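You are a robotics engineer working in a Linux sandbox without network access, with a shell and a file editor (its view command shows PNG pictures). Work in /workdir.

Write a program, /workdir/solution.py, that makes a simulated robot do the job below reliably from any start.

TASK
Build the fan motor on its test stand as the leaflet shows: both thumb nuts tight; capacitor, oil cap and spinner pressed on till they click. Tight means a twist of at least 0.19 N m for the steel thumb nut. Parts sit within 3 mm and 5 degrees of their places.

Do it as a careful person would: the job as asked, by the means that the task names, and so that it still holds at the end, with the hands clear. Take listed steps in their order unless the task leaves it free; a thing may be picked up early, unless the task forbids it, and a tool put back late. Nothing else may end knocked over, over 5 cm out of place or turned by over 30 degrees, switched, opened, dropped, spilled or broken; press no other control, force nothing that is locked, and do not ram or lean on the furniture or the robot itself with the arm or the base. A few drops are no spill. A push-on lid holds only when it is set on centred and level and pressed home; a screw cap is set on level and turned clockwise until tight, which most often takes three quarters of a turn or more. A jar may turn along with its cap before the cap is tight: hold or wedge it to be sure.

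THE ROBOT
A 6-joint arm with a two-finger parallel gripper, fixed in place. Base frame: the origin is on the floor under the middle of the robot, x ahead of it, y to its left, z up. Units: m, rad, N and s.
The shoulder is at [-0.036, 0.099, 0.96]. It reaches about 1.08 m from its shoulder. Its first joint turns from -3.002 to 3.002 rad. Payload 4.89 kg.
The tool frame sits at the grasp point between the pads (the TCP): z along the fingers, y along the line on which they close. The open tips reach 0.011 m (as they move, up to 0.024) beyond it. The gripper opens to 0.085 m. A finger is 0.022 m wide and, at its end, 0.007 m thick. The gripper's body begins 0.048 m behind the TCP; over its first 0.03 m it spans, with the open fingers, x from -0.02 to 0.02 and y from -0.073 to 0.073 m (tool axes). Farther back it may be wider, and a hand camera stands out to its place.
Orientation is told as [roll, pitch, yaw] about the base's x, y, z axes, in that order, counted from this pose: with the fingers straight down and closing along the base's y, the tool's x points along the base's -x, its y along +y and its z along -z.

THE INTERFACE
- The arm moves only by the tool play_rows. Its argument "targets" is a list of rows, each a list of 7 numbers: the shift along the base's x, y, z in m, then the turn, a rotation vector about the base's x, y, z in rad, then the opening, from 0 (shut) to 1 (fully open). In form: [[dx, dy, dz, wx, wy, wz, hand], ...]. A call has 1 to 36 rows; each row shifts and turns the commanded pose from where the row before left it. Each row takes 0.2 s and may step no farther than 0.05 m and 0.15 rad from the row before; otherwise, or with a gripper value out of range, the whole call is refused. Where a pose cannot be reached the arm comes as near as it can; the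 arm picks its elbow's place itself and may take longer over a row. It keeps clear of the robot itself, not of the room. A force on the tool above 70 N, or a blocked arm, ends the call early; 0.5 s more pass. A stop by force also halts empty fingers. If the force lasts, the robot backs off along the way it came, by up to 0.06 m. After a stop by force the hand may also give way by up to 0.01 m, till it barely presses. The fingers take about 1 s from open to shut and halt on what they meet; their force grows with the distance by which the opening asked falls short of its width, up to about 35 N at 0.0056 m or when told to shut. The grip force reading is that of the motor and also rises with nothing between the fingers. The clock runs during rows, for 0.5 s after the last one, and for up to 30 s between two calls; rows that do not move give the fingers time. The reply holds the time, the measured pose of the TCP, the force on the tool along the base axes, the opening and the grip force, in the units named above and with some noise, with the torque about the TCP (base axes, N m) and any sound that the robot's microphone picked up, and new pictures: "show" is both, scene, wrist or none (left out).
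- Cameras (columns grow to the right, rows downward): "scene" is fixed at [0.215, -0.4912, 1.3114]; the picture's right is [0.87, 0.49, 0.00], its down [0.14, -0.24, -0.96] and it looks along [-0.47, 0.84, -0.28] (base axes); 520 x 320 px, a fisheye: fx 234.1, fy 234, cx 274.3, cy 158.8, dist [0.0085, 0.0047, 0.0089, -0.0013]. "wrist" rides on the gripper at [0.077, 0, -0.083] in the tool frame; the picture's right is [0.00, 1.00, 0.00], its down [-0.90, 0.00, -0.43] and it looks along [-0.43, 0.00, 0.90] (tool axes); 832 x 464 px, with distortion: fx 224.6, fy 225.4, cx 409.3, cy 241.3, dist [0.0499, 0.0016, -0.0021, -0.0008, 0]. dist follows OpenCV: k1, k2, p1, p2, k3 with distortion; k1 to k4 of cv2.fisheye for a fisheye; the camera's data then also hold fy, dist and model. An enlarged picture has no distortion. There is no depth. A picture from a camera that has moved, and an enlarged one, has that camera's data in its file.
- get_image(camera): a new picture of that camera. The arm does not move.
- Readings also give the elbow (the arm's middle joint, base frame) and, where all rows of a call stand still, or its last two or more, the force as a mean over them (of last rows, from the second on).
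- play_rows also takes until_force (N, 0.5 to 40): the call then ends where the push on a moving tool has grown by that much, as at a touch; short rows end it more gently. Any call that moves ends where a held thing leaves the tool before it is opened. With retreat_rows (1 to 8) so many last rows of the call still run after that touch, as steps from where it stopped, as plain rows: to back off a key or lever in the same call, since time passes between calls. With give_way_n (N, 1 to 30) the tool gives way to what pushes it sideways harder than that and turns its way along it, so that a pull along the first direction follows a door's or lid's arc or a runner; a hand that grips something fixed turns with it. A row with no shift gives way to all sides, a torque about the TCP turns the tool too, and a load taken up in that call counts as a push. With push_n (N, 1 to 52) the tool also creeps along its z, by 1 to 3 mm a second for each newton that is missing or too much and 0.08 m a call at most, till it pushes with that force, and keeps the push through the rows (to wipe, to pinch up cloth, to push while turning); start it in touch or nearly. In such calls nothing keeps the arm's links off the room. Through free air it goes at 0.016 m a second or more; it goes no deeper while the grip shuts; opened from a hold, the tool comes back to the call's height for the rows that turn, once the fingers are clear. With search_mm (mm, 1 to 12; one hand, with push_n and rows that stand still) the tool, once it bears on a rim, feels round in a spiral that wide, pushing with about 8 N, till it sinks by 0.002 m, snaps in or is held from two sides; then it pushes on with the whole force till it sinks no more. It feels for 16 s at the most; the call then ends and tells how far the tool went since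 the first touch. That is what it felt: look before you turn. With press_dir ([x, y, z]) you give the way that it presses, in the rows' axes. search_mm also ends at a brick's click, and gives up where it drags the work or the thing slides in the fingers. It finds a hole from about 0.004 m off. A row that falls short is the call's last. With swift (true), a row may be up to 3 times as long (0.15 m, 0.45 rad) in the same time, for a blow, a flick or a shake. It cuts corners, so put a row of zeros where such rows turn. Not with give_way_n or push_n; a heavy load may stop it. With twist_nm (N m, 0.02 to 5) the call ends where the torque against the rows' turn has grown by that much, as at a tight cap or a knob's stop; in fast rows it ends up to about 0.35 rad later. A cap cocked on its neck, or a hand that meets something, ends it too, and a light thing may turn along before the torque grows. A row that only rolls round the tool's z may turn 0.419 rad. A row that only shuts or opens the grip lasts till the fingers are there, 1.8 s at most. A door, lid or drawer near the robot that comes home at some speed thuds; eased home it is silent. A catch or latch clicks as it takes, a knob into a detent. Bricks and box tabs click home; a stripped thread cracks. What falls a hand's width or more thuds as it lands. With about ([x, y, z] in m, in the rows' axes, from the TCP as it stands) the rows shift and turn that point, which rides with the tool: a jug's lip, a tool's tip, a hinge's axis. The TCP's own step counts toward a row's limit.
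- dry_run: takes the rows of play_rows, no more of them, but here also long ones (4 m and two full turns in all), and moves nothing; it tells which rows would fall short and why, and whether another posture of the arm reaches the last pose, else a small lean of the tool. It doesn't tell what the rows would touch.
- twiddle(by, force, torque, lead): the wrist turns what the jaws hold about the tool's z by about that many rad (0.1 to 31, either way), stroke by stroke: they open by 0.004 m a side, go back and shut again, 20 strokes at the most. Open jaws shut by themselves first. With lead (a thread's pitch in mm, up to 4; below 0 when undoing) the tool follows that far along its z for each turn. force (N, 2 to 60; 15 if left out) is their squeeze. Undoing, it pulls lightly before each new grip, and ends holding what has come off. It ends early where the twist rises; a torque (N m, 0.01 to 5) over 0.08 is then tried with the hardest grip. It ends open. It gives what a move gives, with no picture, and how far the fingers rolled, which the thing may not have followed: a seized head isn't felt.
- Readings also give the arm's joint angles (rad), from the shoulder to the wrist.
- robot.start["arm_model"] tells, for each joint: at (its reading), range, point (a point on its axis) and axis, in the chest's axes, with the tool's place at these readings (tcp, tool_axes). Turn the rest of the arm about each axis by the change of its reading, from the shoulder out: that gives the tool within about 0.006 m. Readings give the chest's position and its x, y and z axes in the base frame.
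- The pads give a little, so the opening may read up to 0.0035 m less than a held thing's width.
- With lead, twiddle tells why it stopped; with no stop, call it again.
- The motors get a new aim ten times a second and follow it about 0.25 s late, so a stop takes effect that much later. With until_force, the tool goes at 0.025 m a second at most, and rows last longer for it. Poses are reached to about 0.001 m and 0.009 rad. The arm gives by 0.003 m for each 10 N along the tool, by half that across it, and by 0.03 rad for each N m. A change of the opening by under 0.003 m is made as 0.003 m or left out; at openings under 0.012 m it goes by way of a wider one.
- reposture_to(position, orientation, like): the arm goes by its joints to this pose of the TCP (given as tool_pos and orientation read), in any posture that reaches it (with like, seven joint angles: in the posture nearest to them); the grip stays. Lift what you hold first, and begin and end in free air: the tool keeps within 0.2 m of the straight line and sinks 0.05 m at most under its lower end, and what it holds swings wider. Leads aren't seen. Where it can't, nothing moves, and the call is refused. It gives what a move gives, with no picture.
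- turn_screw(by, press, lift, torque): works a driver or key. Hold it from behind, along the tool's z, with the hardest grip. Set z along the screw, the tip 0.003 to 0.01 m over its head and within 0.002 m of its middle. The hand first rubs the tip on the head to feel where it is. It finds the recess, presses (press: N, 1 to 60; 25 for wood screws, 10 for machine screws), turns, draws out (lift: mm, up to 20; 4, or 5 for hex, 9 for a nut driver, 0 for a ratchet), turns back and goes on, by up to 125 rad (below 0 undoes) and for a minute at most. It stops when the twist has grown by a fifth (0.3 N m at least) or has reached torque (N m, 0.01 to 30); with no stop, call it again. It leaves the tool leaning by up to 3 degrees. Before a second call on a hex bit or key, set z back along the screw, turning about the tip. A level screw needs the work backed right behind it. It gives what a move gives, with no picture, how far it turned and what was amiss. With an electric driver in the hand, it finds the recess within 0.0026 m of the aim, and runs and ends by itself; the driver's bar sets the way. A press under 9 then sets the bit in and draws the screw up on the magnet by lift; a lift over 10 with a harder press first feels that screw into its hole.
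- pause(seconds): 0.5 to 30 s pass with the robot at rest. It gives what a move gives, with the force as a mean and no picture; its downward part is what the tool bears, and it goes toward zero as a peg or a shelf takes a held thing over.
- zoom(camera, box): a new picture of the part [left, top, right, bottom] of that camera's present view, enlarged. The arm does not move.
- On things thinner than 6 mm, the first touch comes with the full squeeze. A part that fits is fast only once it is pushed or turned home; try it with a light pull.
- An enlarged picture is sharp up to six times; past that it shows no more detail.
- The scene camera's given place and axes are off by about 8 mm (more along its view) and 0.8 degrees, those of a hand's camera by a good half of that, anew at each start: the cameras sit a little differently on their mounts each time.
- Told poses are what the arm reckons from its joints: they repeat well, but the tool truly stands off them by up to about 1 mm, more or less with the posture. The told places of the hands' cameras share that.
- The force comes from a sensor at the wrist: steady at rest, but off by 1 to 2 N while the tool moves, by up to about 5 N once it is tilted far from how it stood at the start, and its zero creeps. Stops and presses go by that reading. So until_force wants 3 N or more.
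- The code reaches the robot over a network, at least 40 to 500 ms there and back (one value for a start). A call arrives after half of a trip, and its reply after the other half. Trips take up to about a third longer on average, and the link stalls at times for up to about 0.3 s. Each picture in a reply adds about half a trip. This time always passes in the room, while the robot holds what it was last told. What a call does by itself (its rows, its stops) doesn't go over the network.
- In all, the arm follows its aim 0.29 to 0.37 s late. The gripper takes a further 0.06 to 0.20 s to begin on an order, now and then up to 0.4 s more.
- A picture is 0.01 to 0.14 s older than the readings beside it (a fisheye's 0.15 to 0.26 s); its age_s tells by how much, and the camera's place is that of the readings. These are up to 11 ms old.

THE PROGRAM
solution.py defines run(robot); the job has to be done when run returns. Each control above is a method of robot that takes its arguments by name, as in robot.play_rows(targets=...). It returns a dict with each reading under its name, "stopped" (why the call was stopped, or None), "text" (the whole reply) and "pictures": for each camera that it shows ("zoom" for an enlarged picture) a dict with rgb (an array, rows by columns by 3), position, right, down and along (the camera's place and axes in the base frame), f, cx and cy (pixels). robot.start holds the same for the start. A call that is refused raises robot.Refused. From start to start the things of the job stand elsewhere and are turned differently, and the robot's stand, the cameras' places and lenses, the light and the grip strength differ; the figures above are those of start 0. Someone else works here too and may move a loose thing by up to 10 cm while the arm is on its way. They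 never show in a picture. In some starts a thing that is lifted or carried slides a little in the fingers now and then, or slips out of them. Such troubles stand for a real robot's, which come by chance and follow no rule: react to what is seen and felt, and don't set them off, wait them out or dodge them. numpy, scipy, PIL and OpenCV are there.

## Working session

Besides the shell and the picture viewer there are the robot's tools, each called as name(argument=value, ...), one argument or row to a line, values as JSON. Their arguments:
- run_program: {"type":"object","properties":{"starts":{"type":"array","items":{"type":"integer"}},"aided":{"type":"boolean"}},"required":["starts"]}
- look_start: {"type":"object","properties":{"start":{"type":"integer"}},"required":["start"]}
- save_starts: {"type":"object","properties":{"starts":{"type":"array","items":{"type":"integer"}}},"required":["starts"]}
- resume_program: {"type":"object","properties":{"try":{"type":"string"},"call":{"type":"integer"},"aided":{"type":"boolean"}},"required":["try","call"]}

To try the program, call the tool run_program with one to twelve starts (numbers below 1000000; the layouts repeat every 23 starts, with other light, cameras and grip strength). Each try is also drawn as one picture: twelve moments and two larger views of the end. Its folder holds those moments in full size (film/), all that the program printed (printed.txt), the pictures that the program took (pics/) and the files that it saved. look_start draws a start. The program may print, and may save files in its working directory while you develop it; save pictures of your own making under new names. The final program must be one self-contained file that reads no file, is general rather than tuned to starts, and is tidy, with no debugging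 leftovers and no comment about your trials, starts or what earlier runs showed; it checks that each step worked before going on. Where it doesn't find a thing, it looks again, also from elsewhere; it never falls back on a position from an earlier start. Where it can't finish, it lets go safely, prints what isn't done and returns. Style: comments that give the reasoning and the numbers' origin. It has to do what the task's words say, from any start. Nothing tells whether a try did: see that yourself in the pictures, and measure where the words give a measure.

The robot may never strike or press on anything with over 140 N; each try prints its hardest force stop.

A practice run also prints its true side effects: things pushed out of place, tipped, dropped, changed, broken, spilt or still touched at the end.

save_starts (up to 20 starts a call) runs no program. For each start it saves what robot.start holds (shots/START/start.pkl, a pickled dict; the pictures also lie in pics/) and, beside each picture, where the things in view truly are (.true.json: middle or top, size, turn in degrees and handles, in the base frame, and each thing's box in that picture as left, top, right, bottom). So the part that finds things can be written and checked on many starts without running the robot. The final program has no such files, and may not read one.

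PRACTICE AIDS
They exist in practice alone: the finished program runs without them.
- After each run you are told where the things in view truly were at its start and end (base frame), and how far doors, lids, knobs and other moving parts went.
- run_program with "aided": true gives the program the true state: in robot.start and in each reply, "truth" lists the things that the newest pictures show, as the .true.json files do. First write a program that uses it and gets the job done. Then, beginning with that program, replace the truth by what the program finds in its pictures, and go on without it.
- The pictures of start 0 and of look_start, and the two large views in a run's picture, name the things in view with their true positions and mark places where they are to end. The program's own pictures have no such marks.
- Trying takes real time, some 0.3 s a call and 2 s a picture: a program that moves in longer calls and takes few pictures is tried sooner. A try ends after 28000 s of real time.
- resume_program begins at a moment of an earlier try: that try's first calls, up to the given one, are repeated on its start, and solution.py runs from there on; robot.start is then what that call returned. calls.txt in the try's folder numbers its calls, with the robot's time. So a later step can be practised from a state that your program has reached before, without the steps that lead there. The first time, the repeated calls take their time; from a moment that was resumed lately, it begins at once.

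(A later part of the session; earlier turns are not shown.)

run_program(
  starts=[1012,1013,1014,1015,1016,1017,1018,1019,1020,1021,1022,1023],
  aided=false,
)

```text
start 1012: the program ran to its end; ended at 2247 s after 1113 calls; force stops 0; side effects: none; picture: runs/032_start1012/film.png
truly, at the start (base frame, m): motor test stand middle [0.527, 0.601, 0.812], turned -145.0 degrees; rubber mount middle [0.34, 0.737, 0.776], turned 136.0 degrees; rubber mount middle [0.421, 0.739, 0.776], turned -68.0 degrees; red rear bracket middle [0.449, 0.682, 0.777], turned 49.0 degrees; sleeve bearing middle [0.375, 0.724, 0.776], turned 66.0 degrees; felt ring middle [0.272, 0.819, 0.778], turned -40.0 degrees; sleeve bearing middle [0.395, 0.766, 0.776], turned 77.0 degrees; felt ring middle [0.318, 0.78, 0.778], turned -40.0 degrees; wound stator middle [0.451, 0.798, 0.785], turned -40.0 degrees; cage rotor middle [0.689, 0.514, 0.833], turned 150.0 degrees; yellow spacer middle [0.666, 0.636, 0.765], turned -127.0 degrees; silver front bracket middle [0.343, 0.863, 0.782], turned -40.0 degrees; teal fan blade middle [0.818, 0.371, 0.783], turned 90.0 degrees; steel thumb nut middle [0.582, 0.378, 0.778], turned -174.0 degrees; steel thumb nut middle [0.649, 0.478, 0.778], turned -42.0 degrees; black oil cap middle [0.665, 0.294, 0.777], turned 104.0 degrees
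truly, at the end (base frame, m): motor test stand middle [0.527, 0.601, 0.812], turned -145.0 degrees; rubber mount middle [0.498, 0.581, 0.781], turned -28.0 degrees; red rear bracket middle [0.527, 0.602, 0.8], turned 35.0 degrees; wound stator middle [0.527, 0.602, 0.821], turned -145.0 degrees; silver front bracket middle [0.526, 0.601, 0.843], turned 35.0 degrees; teal fan blade middle [0.526, 0.601, 0.886], turned 125.0 degrees; steel thumb nut middle [0.556, 0.622, 0.86], turned 161.0 degrees; black oil cap middle [0.526, 0.601, 0.859], turned 143.0 degrees; cream spinner middle [0.526, 0.602, 0.911], turned -129.0 degrees; blue run capacitor middle [0.451, 0.598, 0.794], turned -176.0 degrees
capacitor fitted
rubber mount fitted
rubber mount fitted
red bracket fitted
bearing: it slipped out of the fingers; trying again
bearing fitted
felt ring: it does not go on; trying again
felt ring fitted
stator fitted
rotor fitted
spacer fitted
silver bracket fitted
the thumb nut bears a twist of 0.26 N m
the thumb nut bears a twist of 0.25 N m
thumb nut fitted
the thumb nut bears a twist of 0.25 N m
the thumb nut bears a twist of 0.28 N m
thumb nut fitted
the bearing is not where it was; trying again
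bearing fitted
felt ring fitted
oil cap fitted
fan blade fitted
spinner fitted

start 1013: the program ran to its end; ended at 2120 s after 987 calls; force stops 0; side effects: none; picture: runs/032_start1013/film.png
truly, at the start (base frame, m): motor test stand middle [0.58, 0.591, 0.812], turned -48.0 degrees; rubber mount middle [0.391, 0.839, 0.776], turned 106.0 degrees; rubber mount middle [0.233, 0.719, 0.776], turned -141.0 degrees; red rear bracket middle [0.421, 0.647, 0.786], turned 115.0 degrees; sleeve bearing middle [0.31, 0.606, 0.776], turned -36.0 degrees; felt ring middle [0.272, 0.753, 0.778], turned -45.0 degrees; sleeve bearing middle [0.354, 0.58, 0.776], turned -45.0 degrees; felt ring middle [0.315, 0.711, 0.778], turned -45.0 degrees; wound stator middle [0.449, 0.718, 0.785], turned -45.0 degrees; cage rotor middle [0.708, 0.605, 0.777], turned 151.0 degrees; yellow spacer middle [0.651, 0.501, 0.765], turned 58.0 degrees; silver front bracket middle [0.346, 0.792, 0.782], turned -45.0 degrees; teal fan blade middle [0.842, 0.289, 0.782], turned 115.0 degrees; steel thumb nut middle [0.586, 0.396, 0.778], turned -90.0 degrees; steel thumb nut middle [0.762, 0.405, 0.778], turned -114.0 degrees; black oil cap middle [0.62, 0.301, 0.777], turned -23.0 degrees
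truly, at the end (base frame, m): motor test stand middle [0.581, 0.591, 0.812], turned -48.0 degrees; red rear bracket middle [0.581, 0.592, 0.8], turned -48.0 degrees; wound stator middle [0.581, 0.591, 0.821], turned 132.0 degrees; cage rotor middle [0.581, 0.592, 0.85], turned 134.0 degrees; silver front bracket middle [0.581, 0.592, 0.843], turned 132.0 degrees; teal fan blade middle [0.581, 0.592, 0.886], turned -138.0 degrees; steel thumb nut middle [0.605, 0.564, 0.86], turned 167.0 degrees; steel thumb nut middle [0.556, 0.618, 0.86], turned 146.0 degrees; black oil cap middle [0.581, 0.592, 0.859], turned 59.0 degrees; cream spinner middle [0.581, 0.592, 0.911], turned 47.0 degrees; blue run capacitor middle [0.593, 0.517, 0.794], turned -49.0 degrees; rotor board middle [0.724, 0.36, 0.775], turned -45.0 degrees; stator board middle [0.361, 0.714, 0.769], turned -45.0 degrees
capacitor fitted
rubber mount fitted
rubber mount fitted
red bracket fitted
bearing fitted
felt ring fitted
stator fitted
rotor fitted
spacer fitted
silver bracket fitted
the thumb nut bears a twist of 0.22 N m
the thumb nut bears a twist of 0.22 N m
thumb nut fitted
the thumb nut bears a twist of 0.28 N m
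the thumb nut bears a twist of 0.21 N m
the thumb nut bears a twist of 0.28 N m
thumb nut fitted
bearing fitted
felt ring fitted
oil cap fitted
fan blade fitted
spinner fitted

start 1014: the program ran to its end; ended at 2087 s after 1017 calls; force stops 0; side effects: none; picture: runs/032_start1014/film.png
truly, at the start (base frame, m): motor test stand middle [0.615, 0.516, 0.812], turned -138.0 degrees; rubber mount middle [0.411, 0.751, 0.776], turned -71.0 degrees; rubber mount middle [0.36, 0.675, 0.776], turned -135.0 degrees; red rear bracket middle [0.457, 0.537, 0.772], turned 41.0 degrees; sleeve bearing middle [0.362, 0.612, 0.776], turned 165.0 degrees; felt ring middle [0.343, 0.753, 0.778], turned -45.0 degrees; sleeve bearing middle [0.537, 0.626, 0.767], turned -65.0 degrees; felt ring middle [0.385, 0.711, 0.778], turned -45.0 degrees; wound stator middle [0.497, 0.69, 0.785], turned -147.0 degrees; cage rotor middle [0.853, 0.416, 0.788], turned 48.0 degrees; silver front bracket middle [0.473, 0.828, 0.782], turned -40.0 degrees; teal fan blade middle [0.884, 0.362, 0.784], turned -42.0 degrees; steel thumb nut middle [0.681, 0.405, 0.778], turned 37.0 degrees; steel thumb nut middle [0.7, 0.303, 0.778], turned -41.0 degrees; black oil cap middle [0.815, 0.262, 0.777], turned 20.0 degrees; cream spinner middle [0.777, 0.215, 0.779], turned -137.0 degrees
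truly, at the end (base frame, m): motor test stand middle [0.615, 0.516, 0.812], turned -138.0 degrees; rubber mount middle [0.589, 0.492, 0.781], turned -123.0 degrees; red rear bracket middle [0.615, 0.516, 0.8], turned 42.0 degrees; wound stator middle [0.615, 0.516, 0.821], turned -137.0 degrees; silver front bracket middle [0.615, 0.516, 0.843], turned -138.0 degrees; teal fan blade middle [0.615, 0.516, 0.885], turned -46.0 degrees; steel thumb nut middle [0.642, 0.54, 0.86], turned -51.0 degrees; black oil cap middle [0.615, 0.516, 0.859], turned 43.0 degrees; cream spinner middle [0.615, 0.516, 0.911], turned -125.0 degrees; blue run capacitor middle [0.541, 0.502, 0.794], turned -103.0 degrees; rotor board middle [0.791, 0.362, 0.775], turned -41.0 degrees
capacitor fitted
rubber mount fitted
the rubber mount is not where it was; trying again
rubber mount fitted
red bracket fitted
bearing fitted
felt ring fitted
stator fitted
rotor fitted
spacer fitted
silver bracket fitted
the thumb nut bears a twist of 0.27 N m
the thumb nut bears a twist of 0.25 N m
thumb nut fitted
the thumb nut bears a twist of 0.27 N m
the thumb nut bears a twist of 0.30 N m
thumb nut fitted
bearing fitted
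felt ring fitted
oil cap fitted
fan blade fitted
spinner fitted

start 1015: the program ran to its end; ended at 1759 s after 889 calls; force stops 0; side effects: none; picture: runs/032_start1015/film.png
truly, at the start (base frame, m): motor test stand middle [0.48, 0.621, 0.812], turned -53.0 degrees; rubber mount middle [0.173, 0.712, 0.768], turned 135.0 degrees; red rear bracket middle [0.267, 0.736, 0.785], turned 39.0 degrees; felt ring middle [0.202, 0.824, 0.778], turned -45.0 degrees; felt ring middle [0.244, 0.781, 0.778], turned -45.0 degrees; wound stator middle [0.396, 0.822, 0.785], turned 70.0 degrees; cage rotor middle [0.532, 0.735, 0.82], turned -132.0 degrees; yellow spacer middle [0.626, 0.519, 0.774], turned 18.0 degrees; silver front bracket middle [0.248, 0.872, 0.782], turned -35.0 degrees; teal fan blade middle [0.773, 0.381, 0.783], turned 39.0 degrees; steel thumb nut middle [0.555, 0.495, 0.778], turned 104.0 degrees; steel thumb nut middle [0.635, 0.348, 0.778], turned 159.0 degrees; black oil cap middle [0.587, 0.319, 0.777], turned -8.0 degrees; cream spinner middle [0.628, 0.404, 0.779], turned -111.0 degrees; blue run capacitor middle [0.353, 0.693, 0.782], turned 27.0 degrees
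truly, at the end (base frame, m): motor test stand middle [0.48, 0.621, 0.812], turned -53.0 degrees; red rear bracket middle [0.48, 0.62, 0.8], turned 127.0 degrees; wound stator middle [0.479, 0.621, 0.821], turned 127.0 degrees; cage rotor middle [0.48, 0.62, 0.85], turned -130.0 degrees; silver front bracket middle [0.48, 0.621, 0.843], turned -53.0 degrees; teal fan blade middle [0.48, 0.62, 0.885], turned 37.0 degrees; steel thumb nut middle [0.458, 0.649, 0.86], turned 155.0 degrees; steel thumb nut middle [0.502, 0.592, 0.86], turned -128.0 degrees; black oil cap middle [0.48, 0.621, 0.859], turned 126.0 degrees; cream spinner middle [0.48, 0.62, 0.911], turned -100.0 degrees; blue run capacitor middle [0.487, 0.546, 0.794], turned -31.0 degrees; rotor board middle [0.657, 0.433, 0.775], turned -50.0 degrees; stator board middle [0.29, 0.785, 0.769], turned -45.0 degrees
truly, parts that move: test block lid turns from 0 (shut) to 100 (open) degrees: -0 at the start, -0 to -0 on the way, -0 at the end
capacitor fitted
rubber mount fitted
rubber mount fitted
red bracket fitted
bearing fitted
felt ring fitted
stator fitted
rotor fitted
spacer fitted
silver bracket fitted
the thumb nut bears a twist of 0.37 N m
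the thumb nut bears a twist of 0.34 N m
thumb nut fitted
the thumb nut bears a twist of 0.24 N m
the thumb nut bears a twist of 0.26 N m
thumb nut fitted
bearing fitted
felt ring fitted
oil cap fitted
fan blade fitted
spinner fitted

start 1016: the program ran to its end; ended at 1842 s after 882 calls; force stops 0; side effects: none; picture: runs/032_start1016/film.png
truly, at the start (base frame, m): motor test stand middle [0.565, 0.63, 0.812], turned 156.0 degrees; rubber mount middle [0.348, 0.677, 0.776], turned -7.0 degrees; rubber mount middle [0.402, 0.789, 0.776], turned -89.0 degrees; red rear bracket middle [0.378, 0.718, 0.788], turned -45.0 degrees; sleeve bearing middle [0.292, 0.685, 0.776], turned -111.0 degrees; felt ring middle [0.272, 0.824, 0.778], turned -45.0 degrees; sleeve bearing middle [0.373, 0.609, 0.767], turned 143.0 degrees; felt ring middle [0.314, 0.781, 0.778], turned -45.0 degrees; wound stator middle [0.475, 0.774, 0.785], turned -123.0 degrees; cage rotor middle [0.707, 0.54, 0.832], turned -43.0 degrees; yellow spacer middle [0.695, 0.486, 0.774], turned 120.0 degrees; silver front bracket middle [0.346, 0.863, 0.782], turned -45.0 degrees; teal fan blade middle [0.867, 0.432, 0.783], turned -112.0 degrees; steel thumb nut middle [0.591, 0.461, 0.778], turned -132.0 degrees; steel thumb nut middle [0.728, 0.344, 0.778], turned 137.0 degrees; black oil cap middle [0.682, 0.298, 0.777], turned 178.0 degrees
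truly, at the end (base frame, m): motor test stand middle [0.565, 0.63, 0.812], turned 156.0 degrees; red rear bracket middle [0.565, 0.631, 0.8], turned 156.0 degrees; wound stator middle [0.566, 0.63, 0.821], turned 156.0 degrees; silver front bracket middle [0.565, 0.63, 0.843], turned -25.0 degrees; teal fan blade middle [0.565, 0.631, 0.885], turned -114.0 degrees; steel thumb nut middle [0.532, 0.645, 0.86], turned 58.0 degrees; black oil cap middle [0.565, 0.63, 0.859], turned 173.0 degrees; cream spinner middle [0.565, 0.63, 0.911], turned -172.0 degrees; blue run capacitor middle [0.523, 0.693, 0.794], turned 131.0 degrees; rotor board middle [0.722, 0.423, 0.775], turned -43.0 degrees
capacitor fitted
rubber mount fitted
rubber mount fitted
red bracket fitted
bearing fitted
felt ring fitted
stator fitted
rotor fitted
spacer fitted
silver bracket fitted
the thumb nut bears a twist of 0.25 N m
the thumb nut bears a twist of 0.36 N m
thumb nut fitted
the thumb nut bears a twist of 0.24 N m
the thumb nut bears a twist of 0.26 N m
thumb nut fitted
bearing fitted
felt ring fitted
oil cap fitted
fan blade fitted
spinner fitted

start 1017: the program ran to its end; ended at 280 s after 158 calls; force stops 0; side effects: none; picture: runs/032_start1017/film.png
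truly, at the start (base frame, m): motor test stand middle [0.486, 0.491, 0.812], turned -38.0 degrees; rubber mount middle [0.227, 0.62, 0.776], turned -136.0 degrees; rubber mount middle [0.51, 0.672, 0.768], turned 60.0 degrees; red rear bracket middle [0.377, 0.623, 0.786], turned 137.0 degrees; sleeve bearing middle [0.259, 0.577, 0.776], turned -114.0 degrees; felt ring middle [0.237, 0.718, 0.778], turned -45.0 degrees; sleeve bearing middle [0.303, 0.797, 0.776], turned -163.0 degrees; felt ring middle [0.279, 0.675, 0.778], turned -45.0 degrees; wound stator middle [0.431, 0.664, 0.785], turned -47.0 degrees; cage rotor middle [0.581, 0.602, 0.82], turned -103.0 degrees; yellow spacer middle [0.635, 0.492, 0.765], turned -158.0 degrees; silver front bracket middle [0.45, 0.755, 0.774], turned 131.0 degrees; teal fan blade middle [0.833, 0.28, 0.781], turned 45.0 degrees; steel thumb nut middle [0.627, 0.343, 0.778], turned -96.0 degrees; steel thumb nut middle [0.72, 0.223, 0.778], turned -45.0 degrees; black oil cap middle [0.721, 0.363, 0.777], turned 13.0 degrees
truly, at the end (base frame, m): motor test stand middle [0.486, 0.491, 0.812], turned -38.0 degrees; rubber mount middle [0.227, 0.62, 0.776], turned -136.0 degrees; rubber mount middle [0.51, 0.672, 0.768], turned 60.0 degrees; red rear bracket middle [0.377, 0.623, 0.786], turned 137.0 degrees; sleeve bearing middle [0.259, 0.577, 0.776], turned -114.0 degrees; felt ring middle [0.237, 0.718, 0.778], turned -45.0 degrees; sleeve bearing middle [0.303, 0.797, 0.776], turned -163.0 degrees; felt ring middle [0.279, 0.675, 0.778], turned -45.0 degrees; wound stator middle [0.431, 0.664, 0.785], turned -47.0 degrees; cage rotor middle [0.581, 0.602, 0.82], turned -103.0 degrees; yellow spacer middle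 [0.635, 0.492, 0.765], turned -158.0 degrees; silver front bracket middle [0.45, 0.755, 0.774], turned 131.0 degrees; teal fan blade middle [0.833, 0.28, 0.781], turned 45.0 degrees; steel thumb nut middle [0.627, 0.343, 0.778], turned -96.0 degrees; steel thumb nut middle [0.72, 0.223, 0.778], turned -45.0 degrees; black oil cap middle [0.721, 0.363, 0.777], turned 13.0 degrees
stopped: the test stand was not found. Not done: capacitor, rubber mount, rubber mount, red bracket, bearing, felt ring, stator, rotor, spacer, silver bracket, thumb nut, thumb nut, bearing, felt ring, oil cap, fan blade, spinner

start 1018: the program ran to its end; ended at 1958 s after 975 calls; force stops 0; side effects: none; picture: runs/032_start1018/film.png
truly, at the start (base frame, m): motor test stand middle [0.524, 0.575, 0.812], turned -137.0 degrees; rubber mount middle [0.26, 0.616, 0.776], turned 125.0 degrees; rubber mount middle [0.198, 0.665, 0.776], turned -45.0 degrees; red rear bracket middle [0.355, 0.635, 0.785], turned 84.0 degrees; sleeve bearing middle [0.314, 0.687, 0.776], turned 57.0 degrees; felt ring middle [0.202, 0.753, 0.778], turned -45.0 degrees; sleeve bearing middle [0.305, 0.54, 0.767], turned 100.0 degrees; felt ring middle [0.244, 0.711, 0.778], turned -45.0 degrees; wound stator middle [0.426, 0.728, 0.785], turned 153.0 degrees; cage rotor middle [0.561, 0.548, 0.778], turned -146.0 degrees; yellow spacer middle [0.547, 0.455, 0.766], turned 46.0 degrees; silver front bracket middle [0.276, 0.792, 0.782], turned -45.0 degrees; teal fan blade middle [0.764, 0.416, 0.783], turned -156.0 degrees; steel thumb nut middle [0.487, 0.388, 0.77], turned 79.0 degrees; steel thumb nut middle [0.574, 0.28, 0.778], turned 144.0 degrees; black oil cap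 middle [0.601, 0.208, 0.775], turned 79.0 degrees
truly, at the end (base frame, m): motor test stand middle [0.524, 0.575, 0.812], turned -137.0 degrees; rubber mount middle [0.497, 0.551, 0.781], turned -23.0 degrees; red rear bracket middle [0.524, 0.575, 0.8], turned 43.0 degrees; wound stator middle [0.523, 0.575, 0.821], turned -137.0 degrees; cage rotor middle [0.523, 0.575, 0.85], turned -113.0 degrees; silver front bracket middle [0.524, 0.575, 0.843], turned -137.0 degrees; teal fan blade middle [0.523, 0.575, 0.885], turned -138.0 degrees; steel thumb nut middle [0.55, 0.6, 0.86], turned 134.0 degrees; black oil cap middle [0.524, 0.575, 0.859], turned 80.0 degrees; cream spinner middle [0.523, 0.575, 0.911], turned -15.0 degrees; blue run capacitor middle [0.45, 0.561, 0.794], turned -39.0 degrees; rotor board middle [0.651, 0.361, 0.775], turned -45.0 degrees; stator board middle [0.29, 0.714, 0.769], turned -45.0 degrees
capacitor fitted
the rubber mount is not where it was; trying again
rubber mount fitted
rubber mount fitted
red bracket fitted
bearing fitted
felt ring fitted
stator fitted
rotor fitted
spacer fitted
silver bracket fitted
the thumb nut bears a twist of 0.35 N m
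the thumb nut bears a twist of 0.34 N m
thumb nut fitted
the thumb nut bears a twist of 0.36 N m
the thumb nut bears a twist of 0.31 N m
thumb nut fitted
bearing fitted
felt ring fitted
oil cap fitted
fan blade fitted
spinner fitted

start 1019: the program ran to its end; ended at 2162 s after 999 calls; force stops 0; side effects: none; picture: runs/032_start1019/film.png
truly, at the start (base frame, m): motor test stand middle [0.452, 0.684, 0.812], turned 13.0 degrees; rubber mount middle [0.156, 0.849, 0.776], turned -45.0 degrees; rubber mount middle [0.39, 0.931, 0.776], turned -139.0 degrees; red rear bracket middle [0.308, 0.788, 0.788], turned -45.0 degrees; sleeve bearing middle [0.257, 0.738, 0.776], turned 141.0 degrees; felt ring middle [0.202, 0.894, 0.778], turned -45.0 degrees; sleeve bearing middle [0.283, 0.721, 0.776], turned -45.0 degrees; felt ring middle [0.244, 0.852, 0.778], turned -45.0 degrees; wound stator middle [0.374, 0.838, 0.785], turned 161.0 degrees; cage rotor middle [0.666, 0.673, 0.829], turned -11.0 degrees; yellow spacer middle [0.619, 0.57, 0.774], turned 39.0 degrees; silver front bracket middle [0.28, 0.976, 0.782], turned -88.0 degrees; teal fan blade middle [0.817, 0.475, 0.781], turned -73.0 degrees; steel thumb nut middle [0.522, 0.57, 0.773], turned 45.0 degrees; steel thumb nut middle [0.684, 0.361, 0.778], turned -46.0 degrees; black oil cap middle [0.563, 0.45, 0.777], turned 120.0 degrees
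truly, at the end (base frame, m): motor test stand middle [0.452, 0.684, 0.812], turned 13.0 degrees; rubber mount middle [0.417, 0.675, 0.781], turned -142.0 degrees; red rear bracket middle [0.451, 0.684, 0.8], turned -167.0 degrees; wound stator middle [0.451, 0.684, 0.821], turned -167.0 degrees; silver front bracket middle [0.451, 0.684, 0.843], turned -167.0 degrees; teal fan blade middle [0.451, 0.684, 0.885], turned 14.0 degrees; steel thumb nut middle [0.487, 0.692, 0.86], turned 58.0 degrees; steel thumb nut middle [0.417, 0.675, 0.86], turned -94.0 degrees; black oil cap middle [0.451, 0.684, 0.859], turned 127.0 degrees; cream spinner middle [0.451, 0.684, 0.911], turned 146.0 degrees; blue run capacitor middle [0.523, 0.66, 0.794], turned 62.0 degrees; rotor board middle [0.651, 0.502, 0.775], turned -45.0 degrees
capacitor fitted
rubber mount fitted
rubber mount fitted
red bracket fitted
bearing: it slipped out of the fingers; trying again
bearing fitted
felt ring fitted
stator fitted
rotor fitted
spacer fitted
silver bracket fitted
the thumb nut bears a twist of 0.23 N m
the thumb nut bears a twist of 0.32 N m
thumb nut fitted
the thumb nut bears a twist of 0.27 N m
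the thumb nut bears a twist of 0.22 N m
thumb nut fitted
bearing fitted
felt ring fitted
oil cap fitted
fan blade fitted
spinner fitted

start 1020: the program ran to its end; ended at 2664 s after 1122 calls; force stops 0; side effects: none; picture: runs/032_start1020/film.png
truly, at the start (base frame, m): motor test stand middle [0.612, 0.553, 0.812], turned -43.0 degrees; rubber mount middle [0.284, 0.708, 0.776], turned 83.0 degrees; rubber mount middle [0.344, 0.677, 0.776], turned -180.0 degrees; red rear bracket middle [0.461, 0.557, 0.78], turned 129.0 degrees; felt ring middle [0.343, 0.753, 0.778], turned -45.0 degrees; felt ring middle [0.385, 0.711, 0.778], turned -45.0 degrees; wound stator middle [0.515, 0.689, 0.785], turned -43.0 degrees; cage rotor middle [0.73, 0.433, 0.82], turned 43.0 degrees; yellow spacer middle [0.705, 0.626, 0.765], turned 98.0 degrees; silver front bracket middle [0.42, 0.765, 0.782], turned 132.0 degrees; teal fan blade middle [0.87, 0.285, 0.783], turned 48.0 degrees; steel thumb nut middle [0.561, 0.437, 0.769], turned 29.0 degrees; steel thumb nut middle [0.757, 0.328, 0.778], turned 59.0 degrees; black oil cap middle [0.75, 0.223, 0.777], turned -84.0 degrees; cream spinner middle [0.812, 0.543, 0.77], turned -79.0 degrees; blue run capacitor middle [0.504, 0.856, 0.773], turned -2.0 degrees
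truly, at the end (base frame, m): motor test stand middle [0.612, 0.553, 0.812], turned -43.0 degrees; red rear bracket middle [0.612, 0.554, 0.8], turned -43.0 degrees; wound stator middle [0.613, 0.553, 0.821], turned 137.0 degrees; cage rotor middle [0.613, 0.554, 0.85], turned 55.0 degrees; silver front bracket middle [0.613, 0.554, 0.843], turned -43.0 degrees; teal fan blade middle [0.613, 0.554, 0.886], turned 47.0 degrees; steel thumb nut middle [0.639, 0.529, 0.86], turned -62.0 degrees; steel thumb nut middle [0.586, 0.578, 0.86], turned -36.0 degrees; black oil cap middle [0.613, 0.554, 0.859], turned -103.0 degrees; cream spinner middle [0.613, 0.554, 0.911], turned -100.0 degrees; blue run capacitor middle [0.632, 0.48, 0.794], turned 114.0 degrees; stator board middle [0.431, 0.714, 0.769], turned -45.0 degrees
capacitor fitted
the rubber mount is not where it was; trying again
rubber mount fitted
rubber mount fitted
red bracket: it slipped out of the fingers; trying again
red bracket: the fingers met something; trying again
red bracket: the fingers met something; trying again
red bracket fitted
bearing fitted
felt ring fitted
stator fitted
rotor fitted
spacer fitted
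silver bracket fitted
the thumb nut bears a twist of 0.31 N m
the thumb nut bears a twist of 0.29 N m
thumb nut fitted
the thumb nut bears a twist of 0.34 N m
the thumb nut bears a twist of 0.39 N m
thumb nut fitted
bearing fitted
felt ring fitted
oil cap fitted
fan blade fitted
spinner fitted

start 1021: the program ran to its end; ended at 1902 s after 923 calls; force stops 0; side effects: none; picture: runs/032_start1021/film.png
truly, at the start (base frame, m): motor test stand middle [0.495, 0.636, 0.812], turned -45.0 degrees; rubber mount middle [0.151, 0.761, 0.776], turned 130.0 degrees; rubber mount middle [0.192, 0.765, 0.776], turned -53.0 degrees; red rear bracket middle [0.339, 0.684, 0.784], turned -80.0 degrees; sleeve bearing middle [0.452, 0.752, 0.767], turned 83.0 degrees; felt ring middle [0.202, 0.824, 0.778], turned -45.0 degrees; sleeve bearing middle [0.266, 0.634, 0.776], turned 21.0 degrees; felt ring middle [0.244, 0.781, 0.778], turned -45.0 degrees; wound stator middle [0.378, 0.788, 0.785], turned -45.0 degrees; cage rotor middle [0.576, 0.607, 0.798], turned 49.0 degrees; yellow spacer middle [0.587, 0.495, 0.774], turned -45.0 degrees; silver front bracket middle [0.276, 0.863, 0.782], turned -45.0 degrees; teal fan blade middle [0.736, 0.469, 0.783], turned 127.0 degrees; steel thumb nut middle [0.557, 0.415, 0.778], turned 35.0 degrees; steel thumb nut middle [0.686, 0.61, 0.772], turned -44.0 degrees; black oil cap middle [0.587, 0.328, 0.777], turned 103.0 degrees
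truly, at the end (base frame, m): motor test stand middle [0.495, 0.636, 0.812], turned -45.0 degrees; red rear bracket middle [0.495, 0.637, 0.8], turned -45.0 degrees; wound stator middle [0.495, 0.637, 0.821], turned -45.0 degrees; cage rotor middle [0.495, 0.637, 0.85], turned -46.0 degrees; silver front bracket middle [0.495, 0.637, 0.843], turned -45.0 degrees; teal fan blade middle [0.495, 0.637, 0.885], turned 135.0 degrees; steel thumb nut middle [0.47, 0.662, 0.86], turned 98.0 degrees; steel thumb nut middle [0.52, 0.611, 0.86], turned 42.0 degrees; black oil cap middle [0.495, 0.637, 0.859], turned 72.0 degrees; cream spinner middle [0.495, 0.637, 0.911], turned 5.0 degrees; blue run capacitor middle [0.512, 0.563, 0.794], turned -67.0 degrees; rotor board middle [0.651, 0.431, 0.775], turned -45.0 degrees
capacitor fitted
rubber mount fitted
the rubber mount is not where it was; trying again
rubber mount fitted
red bracket fitted
bearing fitted
felt ring fitted
stator fitted
rotor fitted
spacer fitted
silver bracket fitted
the thumb nut bears a twist of 0.32 N m
the thumb nut bears a twist of 0.38 N m
thumb nut fitted
the thumb nut bears a twist of 0.29 N m
the thumb nut bears a twist of 0.34 N m
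thumb nut fitted
bearing fitted
felt ring fitted
oil cap fitted
fan blade fitted
spinner fitted

start 1022: the program ran to its end; ended at 2035 s after 938 calls; force stops 0; side effects: none; picture: runs/032_start1022/film.png
truly, at the start (base frame, m): motor test stand middle [0.508, 0.533, 0.812], turned -141.0 degrees; rubber mount middle [0.398, 0.561, 0.767], turned 170.0 degrees; rubber mount middle [0.238, 0.67, 0.776], turned -132.0 degrees; red rear bracket middle [0.378, 0.647, 0.788], turned -45.0 degrees; sleeve bearing middle [0.281, 0.661, 0.776], turned -51.0 degrees; felt ring middle [0.272, 0.753, 0.778], turned -45.0 degrees; sleeve bearing middle [0.31, 0.597, 0.776], turned -114.0 degrees; felt ring middle [0.315, 0.711, 0.778], turned -45.0 degrees; wound stator middle [0.489, 0.711, 0.785], turned 71.0 degrees; cage rotor middle [0.617, 0.479, 0.82], turned -161.0 degrees; silver front bracket middle [0.374, 0.76, 0.782], turned 83.0 degrees; teal fan blade middle [0.842, 0.429, 0.783], turned -131.0 degrees; steel thumb nut middle [0.605, 0.326, 0.778], turned 26.0 degrees; steel thumb nut middle [0.788, 0.311, 0.778], turned -11.0 degrees; black oil cap middle [0.726, 0.342, 0.777], turned -72.0 degrees; cream spinner middle [0.735, 0.24, 0.779], turned 47.0 degrees
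truly, at the end (base frame, m): motor test stand middle [0.508, 0.533, 0.812], turned -141.0 degrees; rubber mount middle [0.48, 0.51, 0.781], turned 72.0 degrees; red rear bracket middle [0.508, 0.533, 0.8], turned -141.0 degrees; wound stator middle [0.507, 0.533, 0.821], turned 38.0 degrees; cage rotor middle [0.508, 0.533, 0.85], turned -155.0 degrees; silver front bracket middle [0.508, 0.533, 0.843], turned 38.0 degrees; teal fan blade middle [0.508, 0.533, 0.885], turned -142.0 degrees; steel thumb nut middle [0.536, 0.555, 0.86], turned -10.0 degrees; black oil cap middle [0.508, 0.533, 0.859], turned -54.0 degrees; cream spinner middle [0.508, 0.533, 0.911], turned 66.0 degrees; blue run capacitor middle [0.433, 0.524, 0.794], turned 43.0 degrees; stator board middle [0.361, 0.714, 0.769], turned -45.0 degrees; rotor board middle [0.721, 0.361, 0.775], turned -45.0 degrees
capacitor: it slipped out of the fingers; trying again
capacitor fitted
rubber mount fitted
rubber mount fitted
red bracket fitted
bearing fitted
felt ring fitted
stator fitted
rotor fitted
spacer fitted
silver bracket fitted
the thumb nut bears a twist of 0.21 N m
the thumb nut bears a twist of 0.29 N m
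thumb nut fitted
the thumb nut bears a twist of 0.31 N m
the thumb nut bears a twist of 0.35 N m
thumb nut fitted
the bearing is not where it was; trying again
bearing fitted
felt ring fitted
oil cap fitted
fan blade fitted
spinner fitted

start 1023: the program ran to its end; ended at 2881 s after 1452 calls; force stops 0; side effects: none; picture: runs/032_start1023/film.png
truly, at the start (base frame, m): motor test stand middle [0.685, 0.627, 0.812], turned -145.0 degrees; rubber mount middle [0.368, 0.689, 0.776], turned 20.0 degrees; red rear bracket middle [0.494, 0.578, 0.776], turned -136.0 degrees; sleeve bearing middle [0.426, 0.667, 0.776], turned 7.0 degrees; sleeve bearing middle [0.429, 0.616, 0.776], turned -66.0 degrees; felt ring middle [0.421, 0.746, 0.778], turned -45.0 degrees; wound stator middle [0.567, 0.744, 0.785], turned 55.0 degrees; cage rotor middle [0.816, 0.645, 0.777], turned 23.0 degrees; yellow spacer middle [0.8, 0.464, 0.774], turned -160.0 degrees; silver front bracket middle [0.453, 0.827, 0.782], turned -45.0 degrees; teal fan blade middle [0.987, 0.376, 0.783], turned -81.0 degrees; steel thumb nut middle [0.751, 0.413, 0.778], turned -71.0 degrees; steel thumb nut middle [0.796, 0.38, 0.778], turned -8.0 degrees; black oil cap middle [0.72, 0.324, 0.777], turned -23.0 degrees; cream spinner middle [0.823, 0.217, 0.779], turned -29.0 degrees; blue run capacitor middle [0.535, 0.819, 0.782], turned 5.0 degrees
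truly, at the end (base frame, m): motor test stand middle [0.685, 0.627, 0.812], turned -145.0 degrees; rubber mount middle [0.655, 0.606, 0.781], turned 60.0 degrees; red rear bracket middle [0.684, 0.627, 0.8], turned -145.0 degrees; wound stator middle [0.685, 0.627, 0.821], turned 35.0 degrees; cage rotor middle [0.685, 0.628, 0.85], turned -54.0 degrees; silver front bracket middle [0.684, 0.628, 0.843], turned -145.0 degrees; teal fan blade middle [0.684, 0.628, 0.885], turned -55.0 degrees; steel thumb nut middle [0.655, 0.607, 0.86], turned -92.0 degrees; steel thumb nut middle [0.714, 0.647, 0.86], turned -10.0 degrees; black oil cap middle [0.684, 0.628, 0.859], turned -2.0 degrees; cream spinner middle [0.685, 0.628, 0.911], turned -37.0 degrees; blue run capacitor middle [0.609, 0.624, 0.794], turned 138.0 degrees
capacitor fitted
rubber mount fitted
rubber mount fitted
red bracket fitted
bearing fitted
felt ring: it does not go on; trying again
felt ring fitted
stator fitted
rotor fitted
spacer fitted
silver bracket fitted
the thumb nut bears a twist of 0.25 N m
the thumb nut bears a twist of 0.25 N m
thumb nut fitted
the thumb nut bears a twist of 0.23 N m
the thumb nut bears a twist of 0.34 N m
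thumb nut fitted
bearing fitted
felt ring fitted
oil cap fitted
fan blade fitted
spinner fitted
```

```bash
cd /workdir && ls runs/032_start1017 runs/032_start1017/pics | head -80; cat runs/032_start1017/calls.txt | head -20; sort -k3,3n /tmp/mem2.txt | head -2
```

```text
runs/032_start1017:
calls.txt
film
film.png
pics
printed.txt
solution.py

runs/032_start1017/pics:
000_scene.json
000_scene.png
000_wrist.json
000_wrist.png
002_zoom.json
002_zoom.png
005_zoom.json
005_zoom.png
007_zoom.json
007_zoom.png
009_zoom.json
009_zoom.png
012_zoom.json
012_zoom.png
014_zoom.json
014_zoom.png
017_zoom.json
017_zoom.png
019_zoom.json
019_zoom.png
022_zoom.json
022_zoom.png
024_zoom.json
024_zoom.png
026_zoom.json
026_zoom.png
029_zoom.json
029_zoom.png
031_zoom.json
031_zoom.png
034_zoom.json
034_zoom.png
036_zoom.json
036_zoom.png
038_zoom.json
038_zoom.png
041_zoom.json
041_zoom.png
043_zoom.json
043_zoom.png
046_zoom.json
046_zoom.png
049_zoom.json
049_zoom.png
051_zoom.json
051_zoom.png
054_zoom.json
054_zoom.png
056_zoom.json
056_zoom.png
059_zoom.json
059_zoom.png
061_zoom.json
061_zoom.png
064_zoom.json
064_zoom.png
066_zoom.json
066_zoom.png
069_zoom.json
069_zoom.png
071_zoom.json
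071_zoom.png
074_zoom.json
074_zoom.png
076_zoom.json
076_zoom.png
078_zoom.json
078_zoom.png
081_zoom.json
081_zoom.png
083_zoom.json
1 3.6 s play_rows
2 3.8 s zoom
3 8.8 s play_rows
4 9.1 s zoom
5 11.3 s play_rows
6 11.5 s zoom
7 13.7 s play_rows
8 13.9 s zoom
9 16.3 s play_rows
10 16.5 s zoom
11 18.7 s play_rows
12 19.0 s zoom
13 20.8 s play_rows
14 21.0 s zoom
15 23.2 s play_rows
16 23.4 s zoom
17 25.7 s play_rows
18 25.9 s zoom
19 28.1 s play_rows
20 28.4 s zoom
13:47:47 3250 734
13:47:37 3244 739
```

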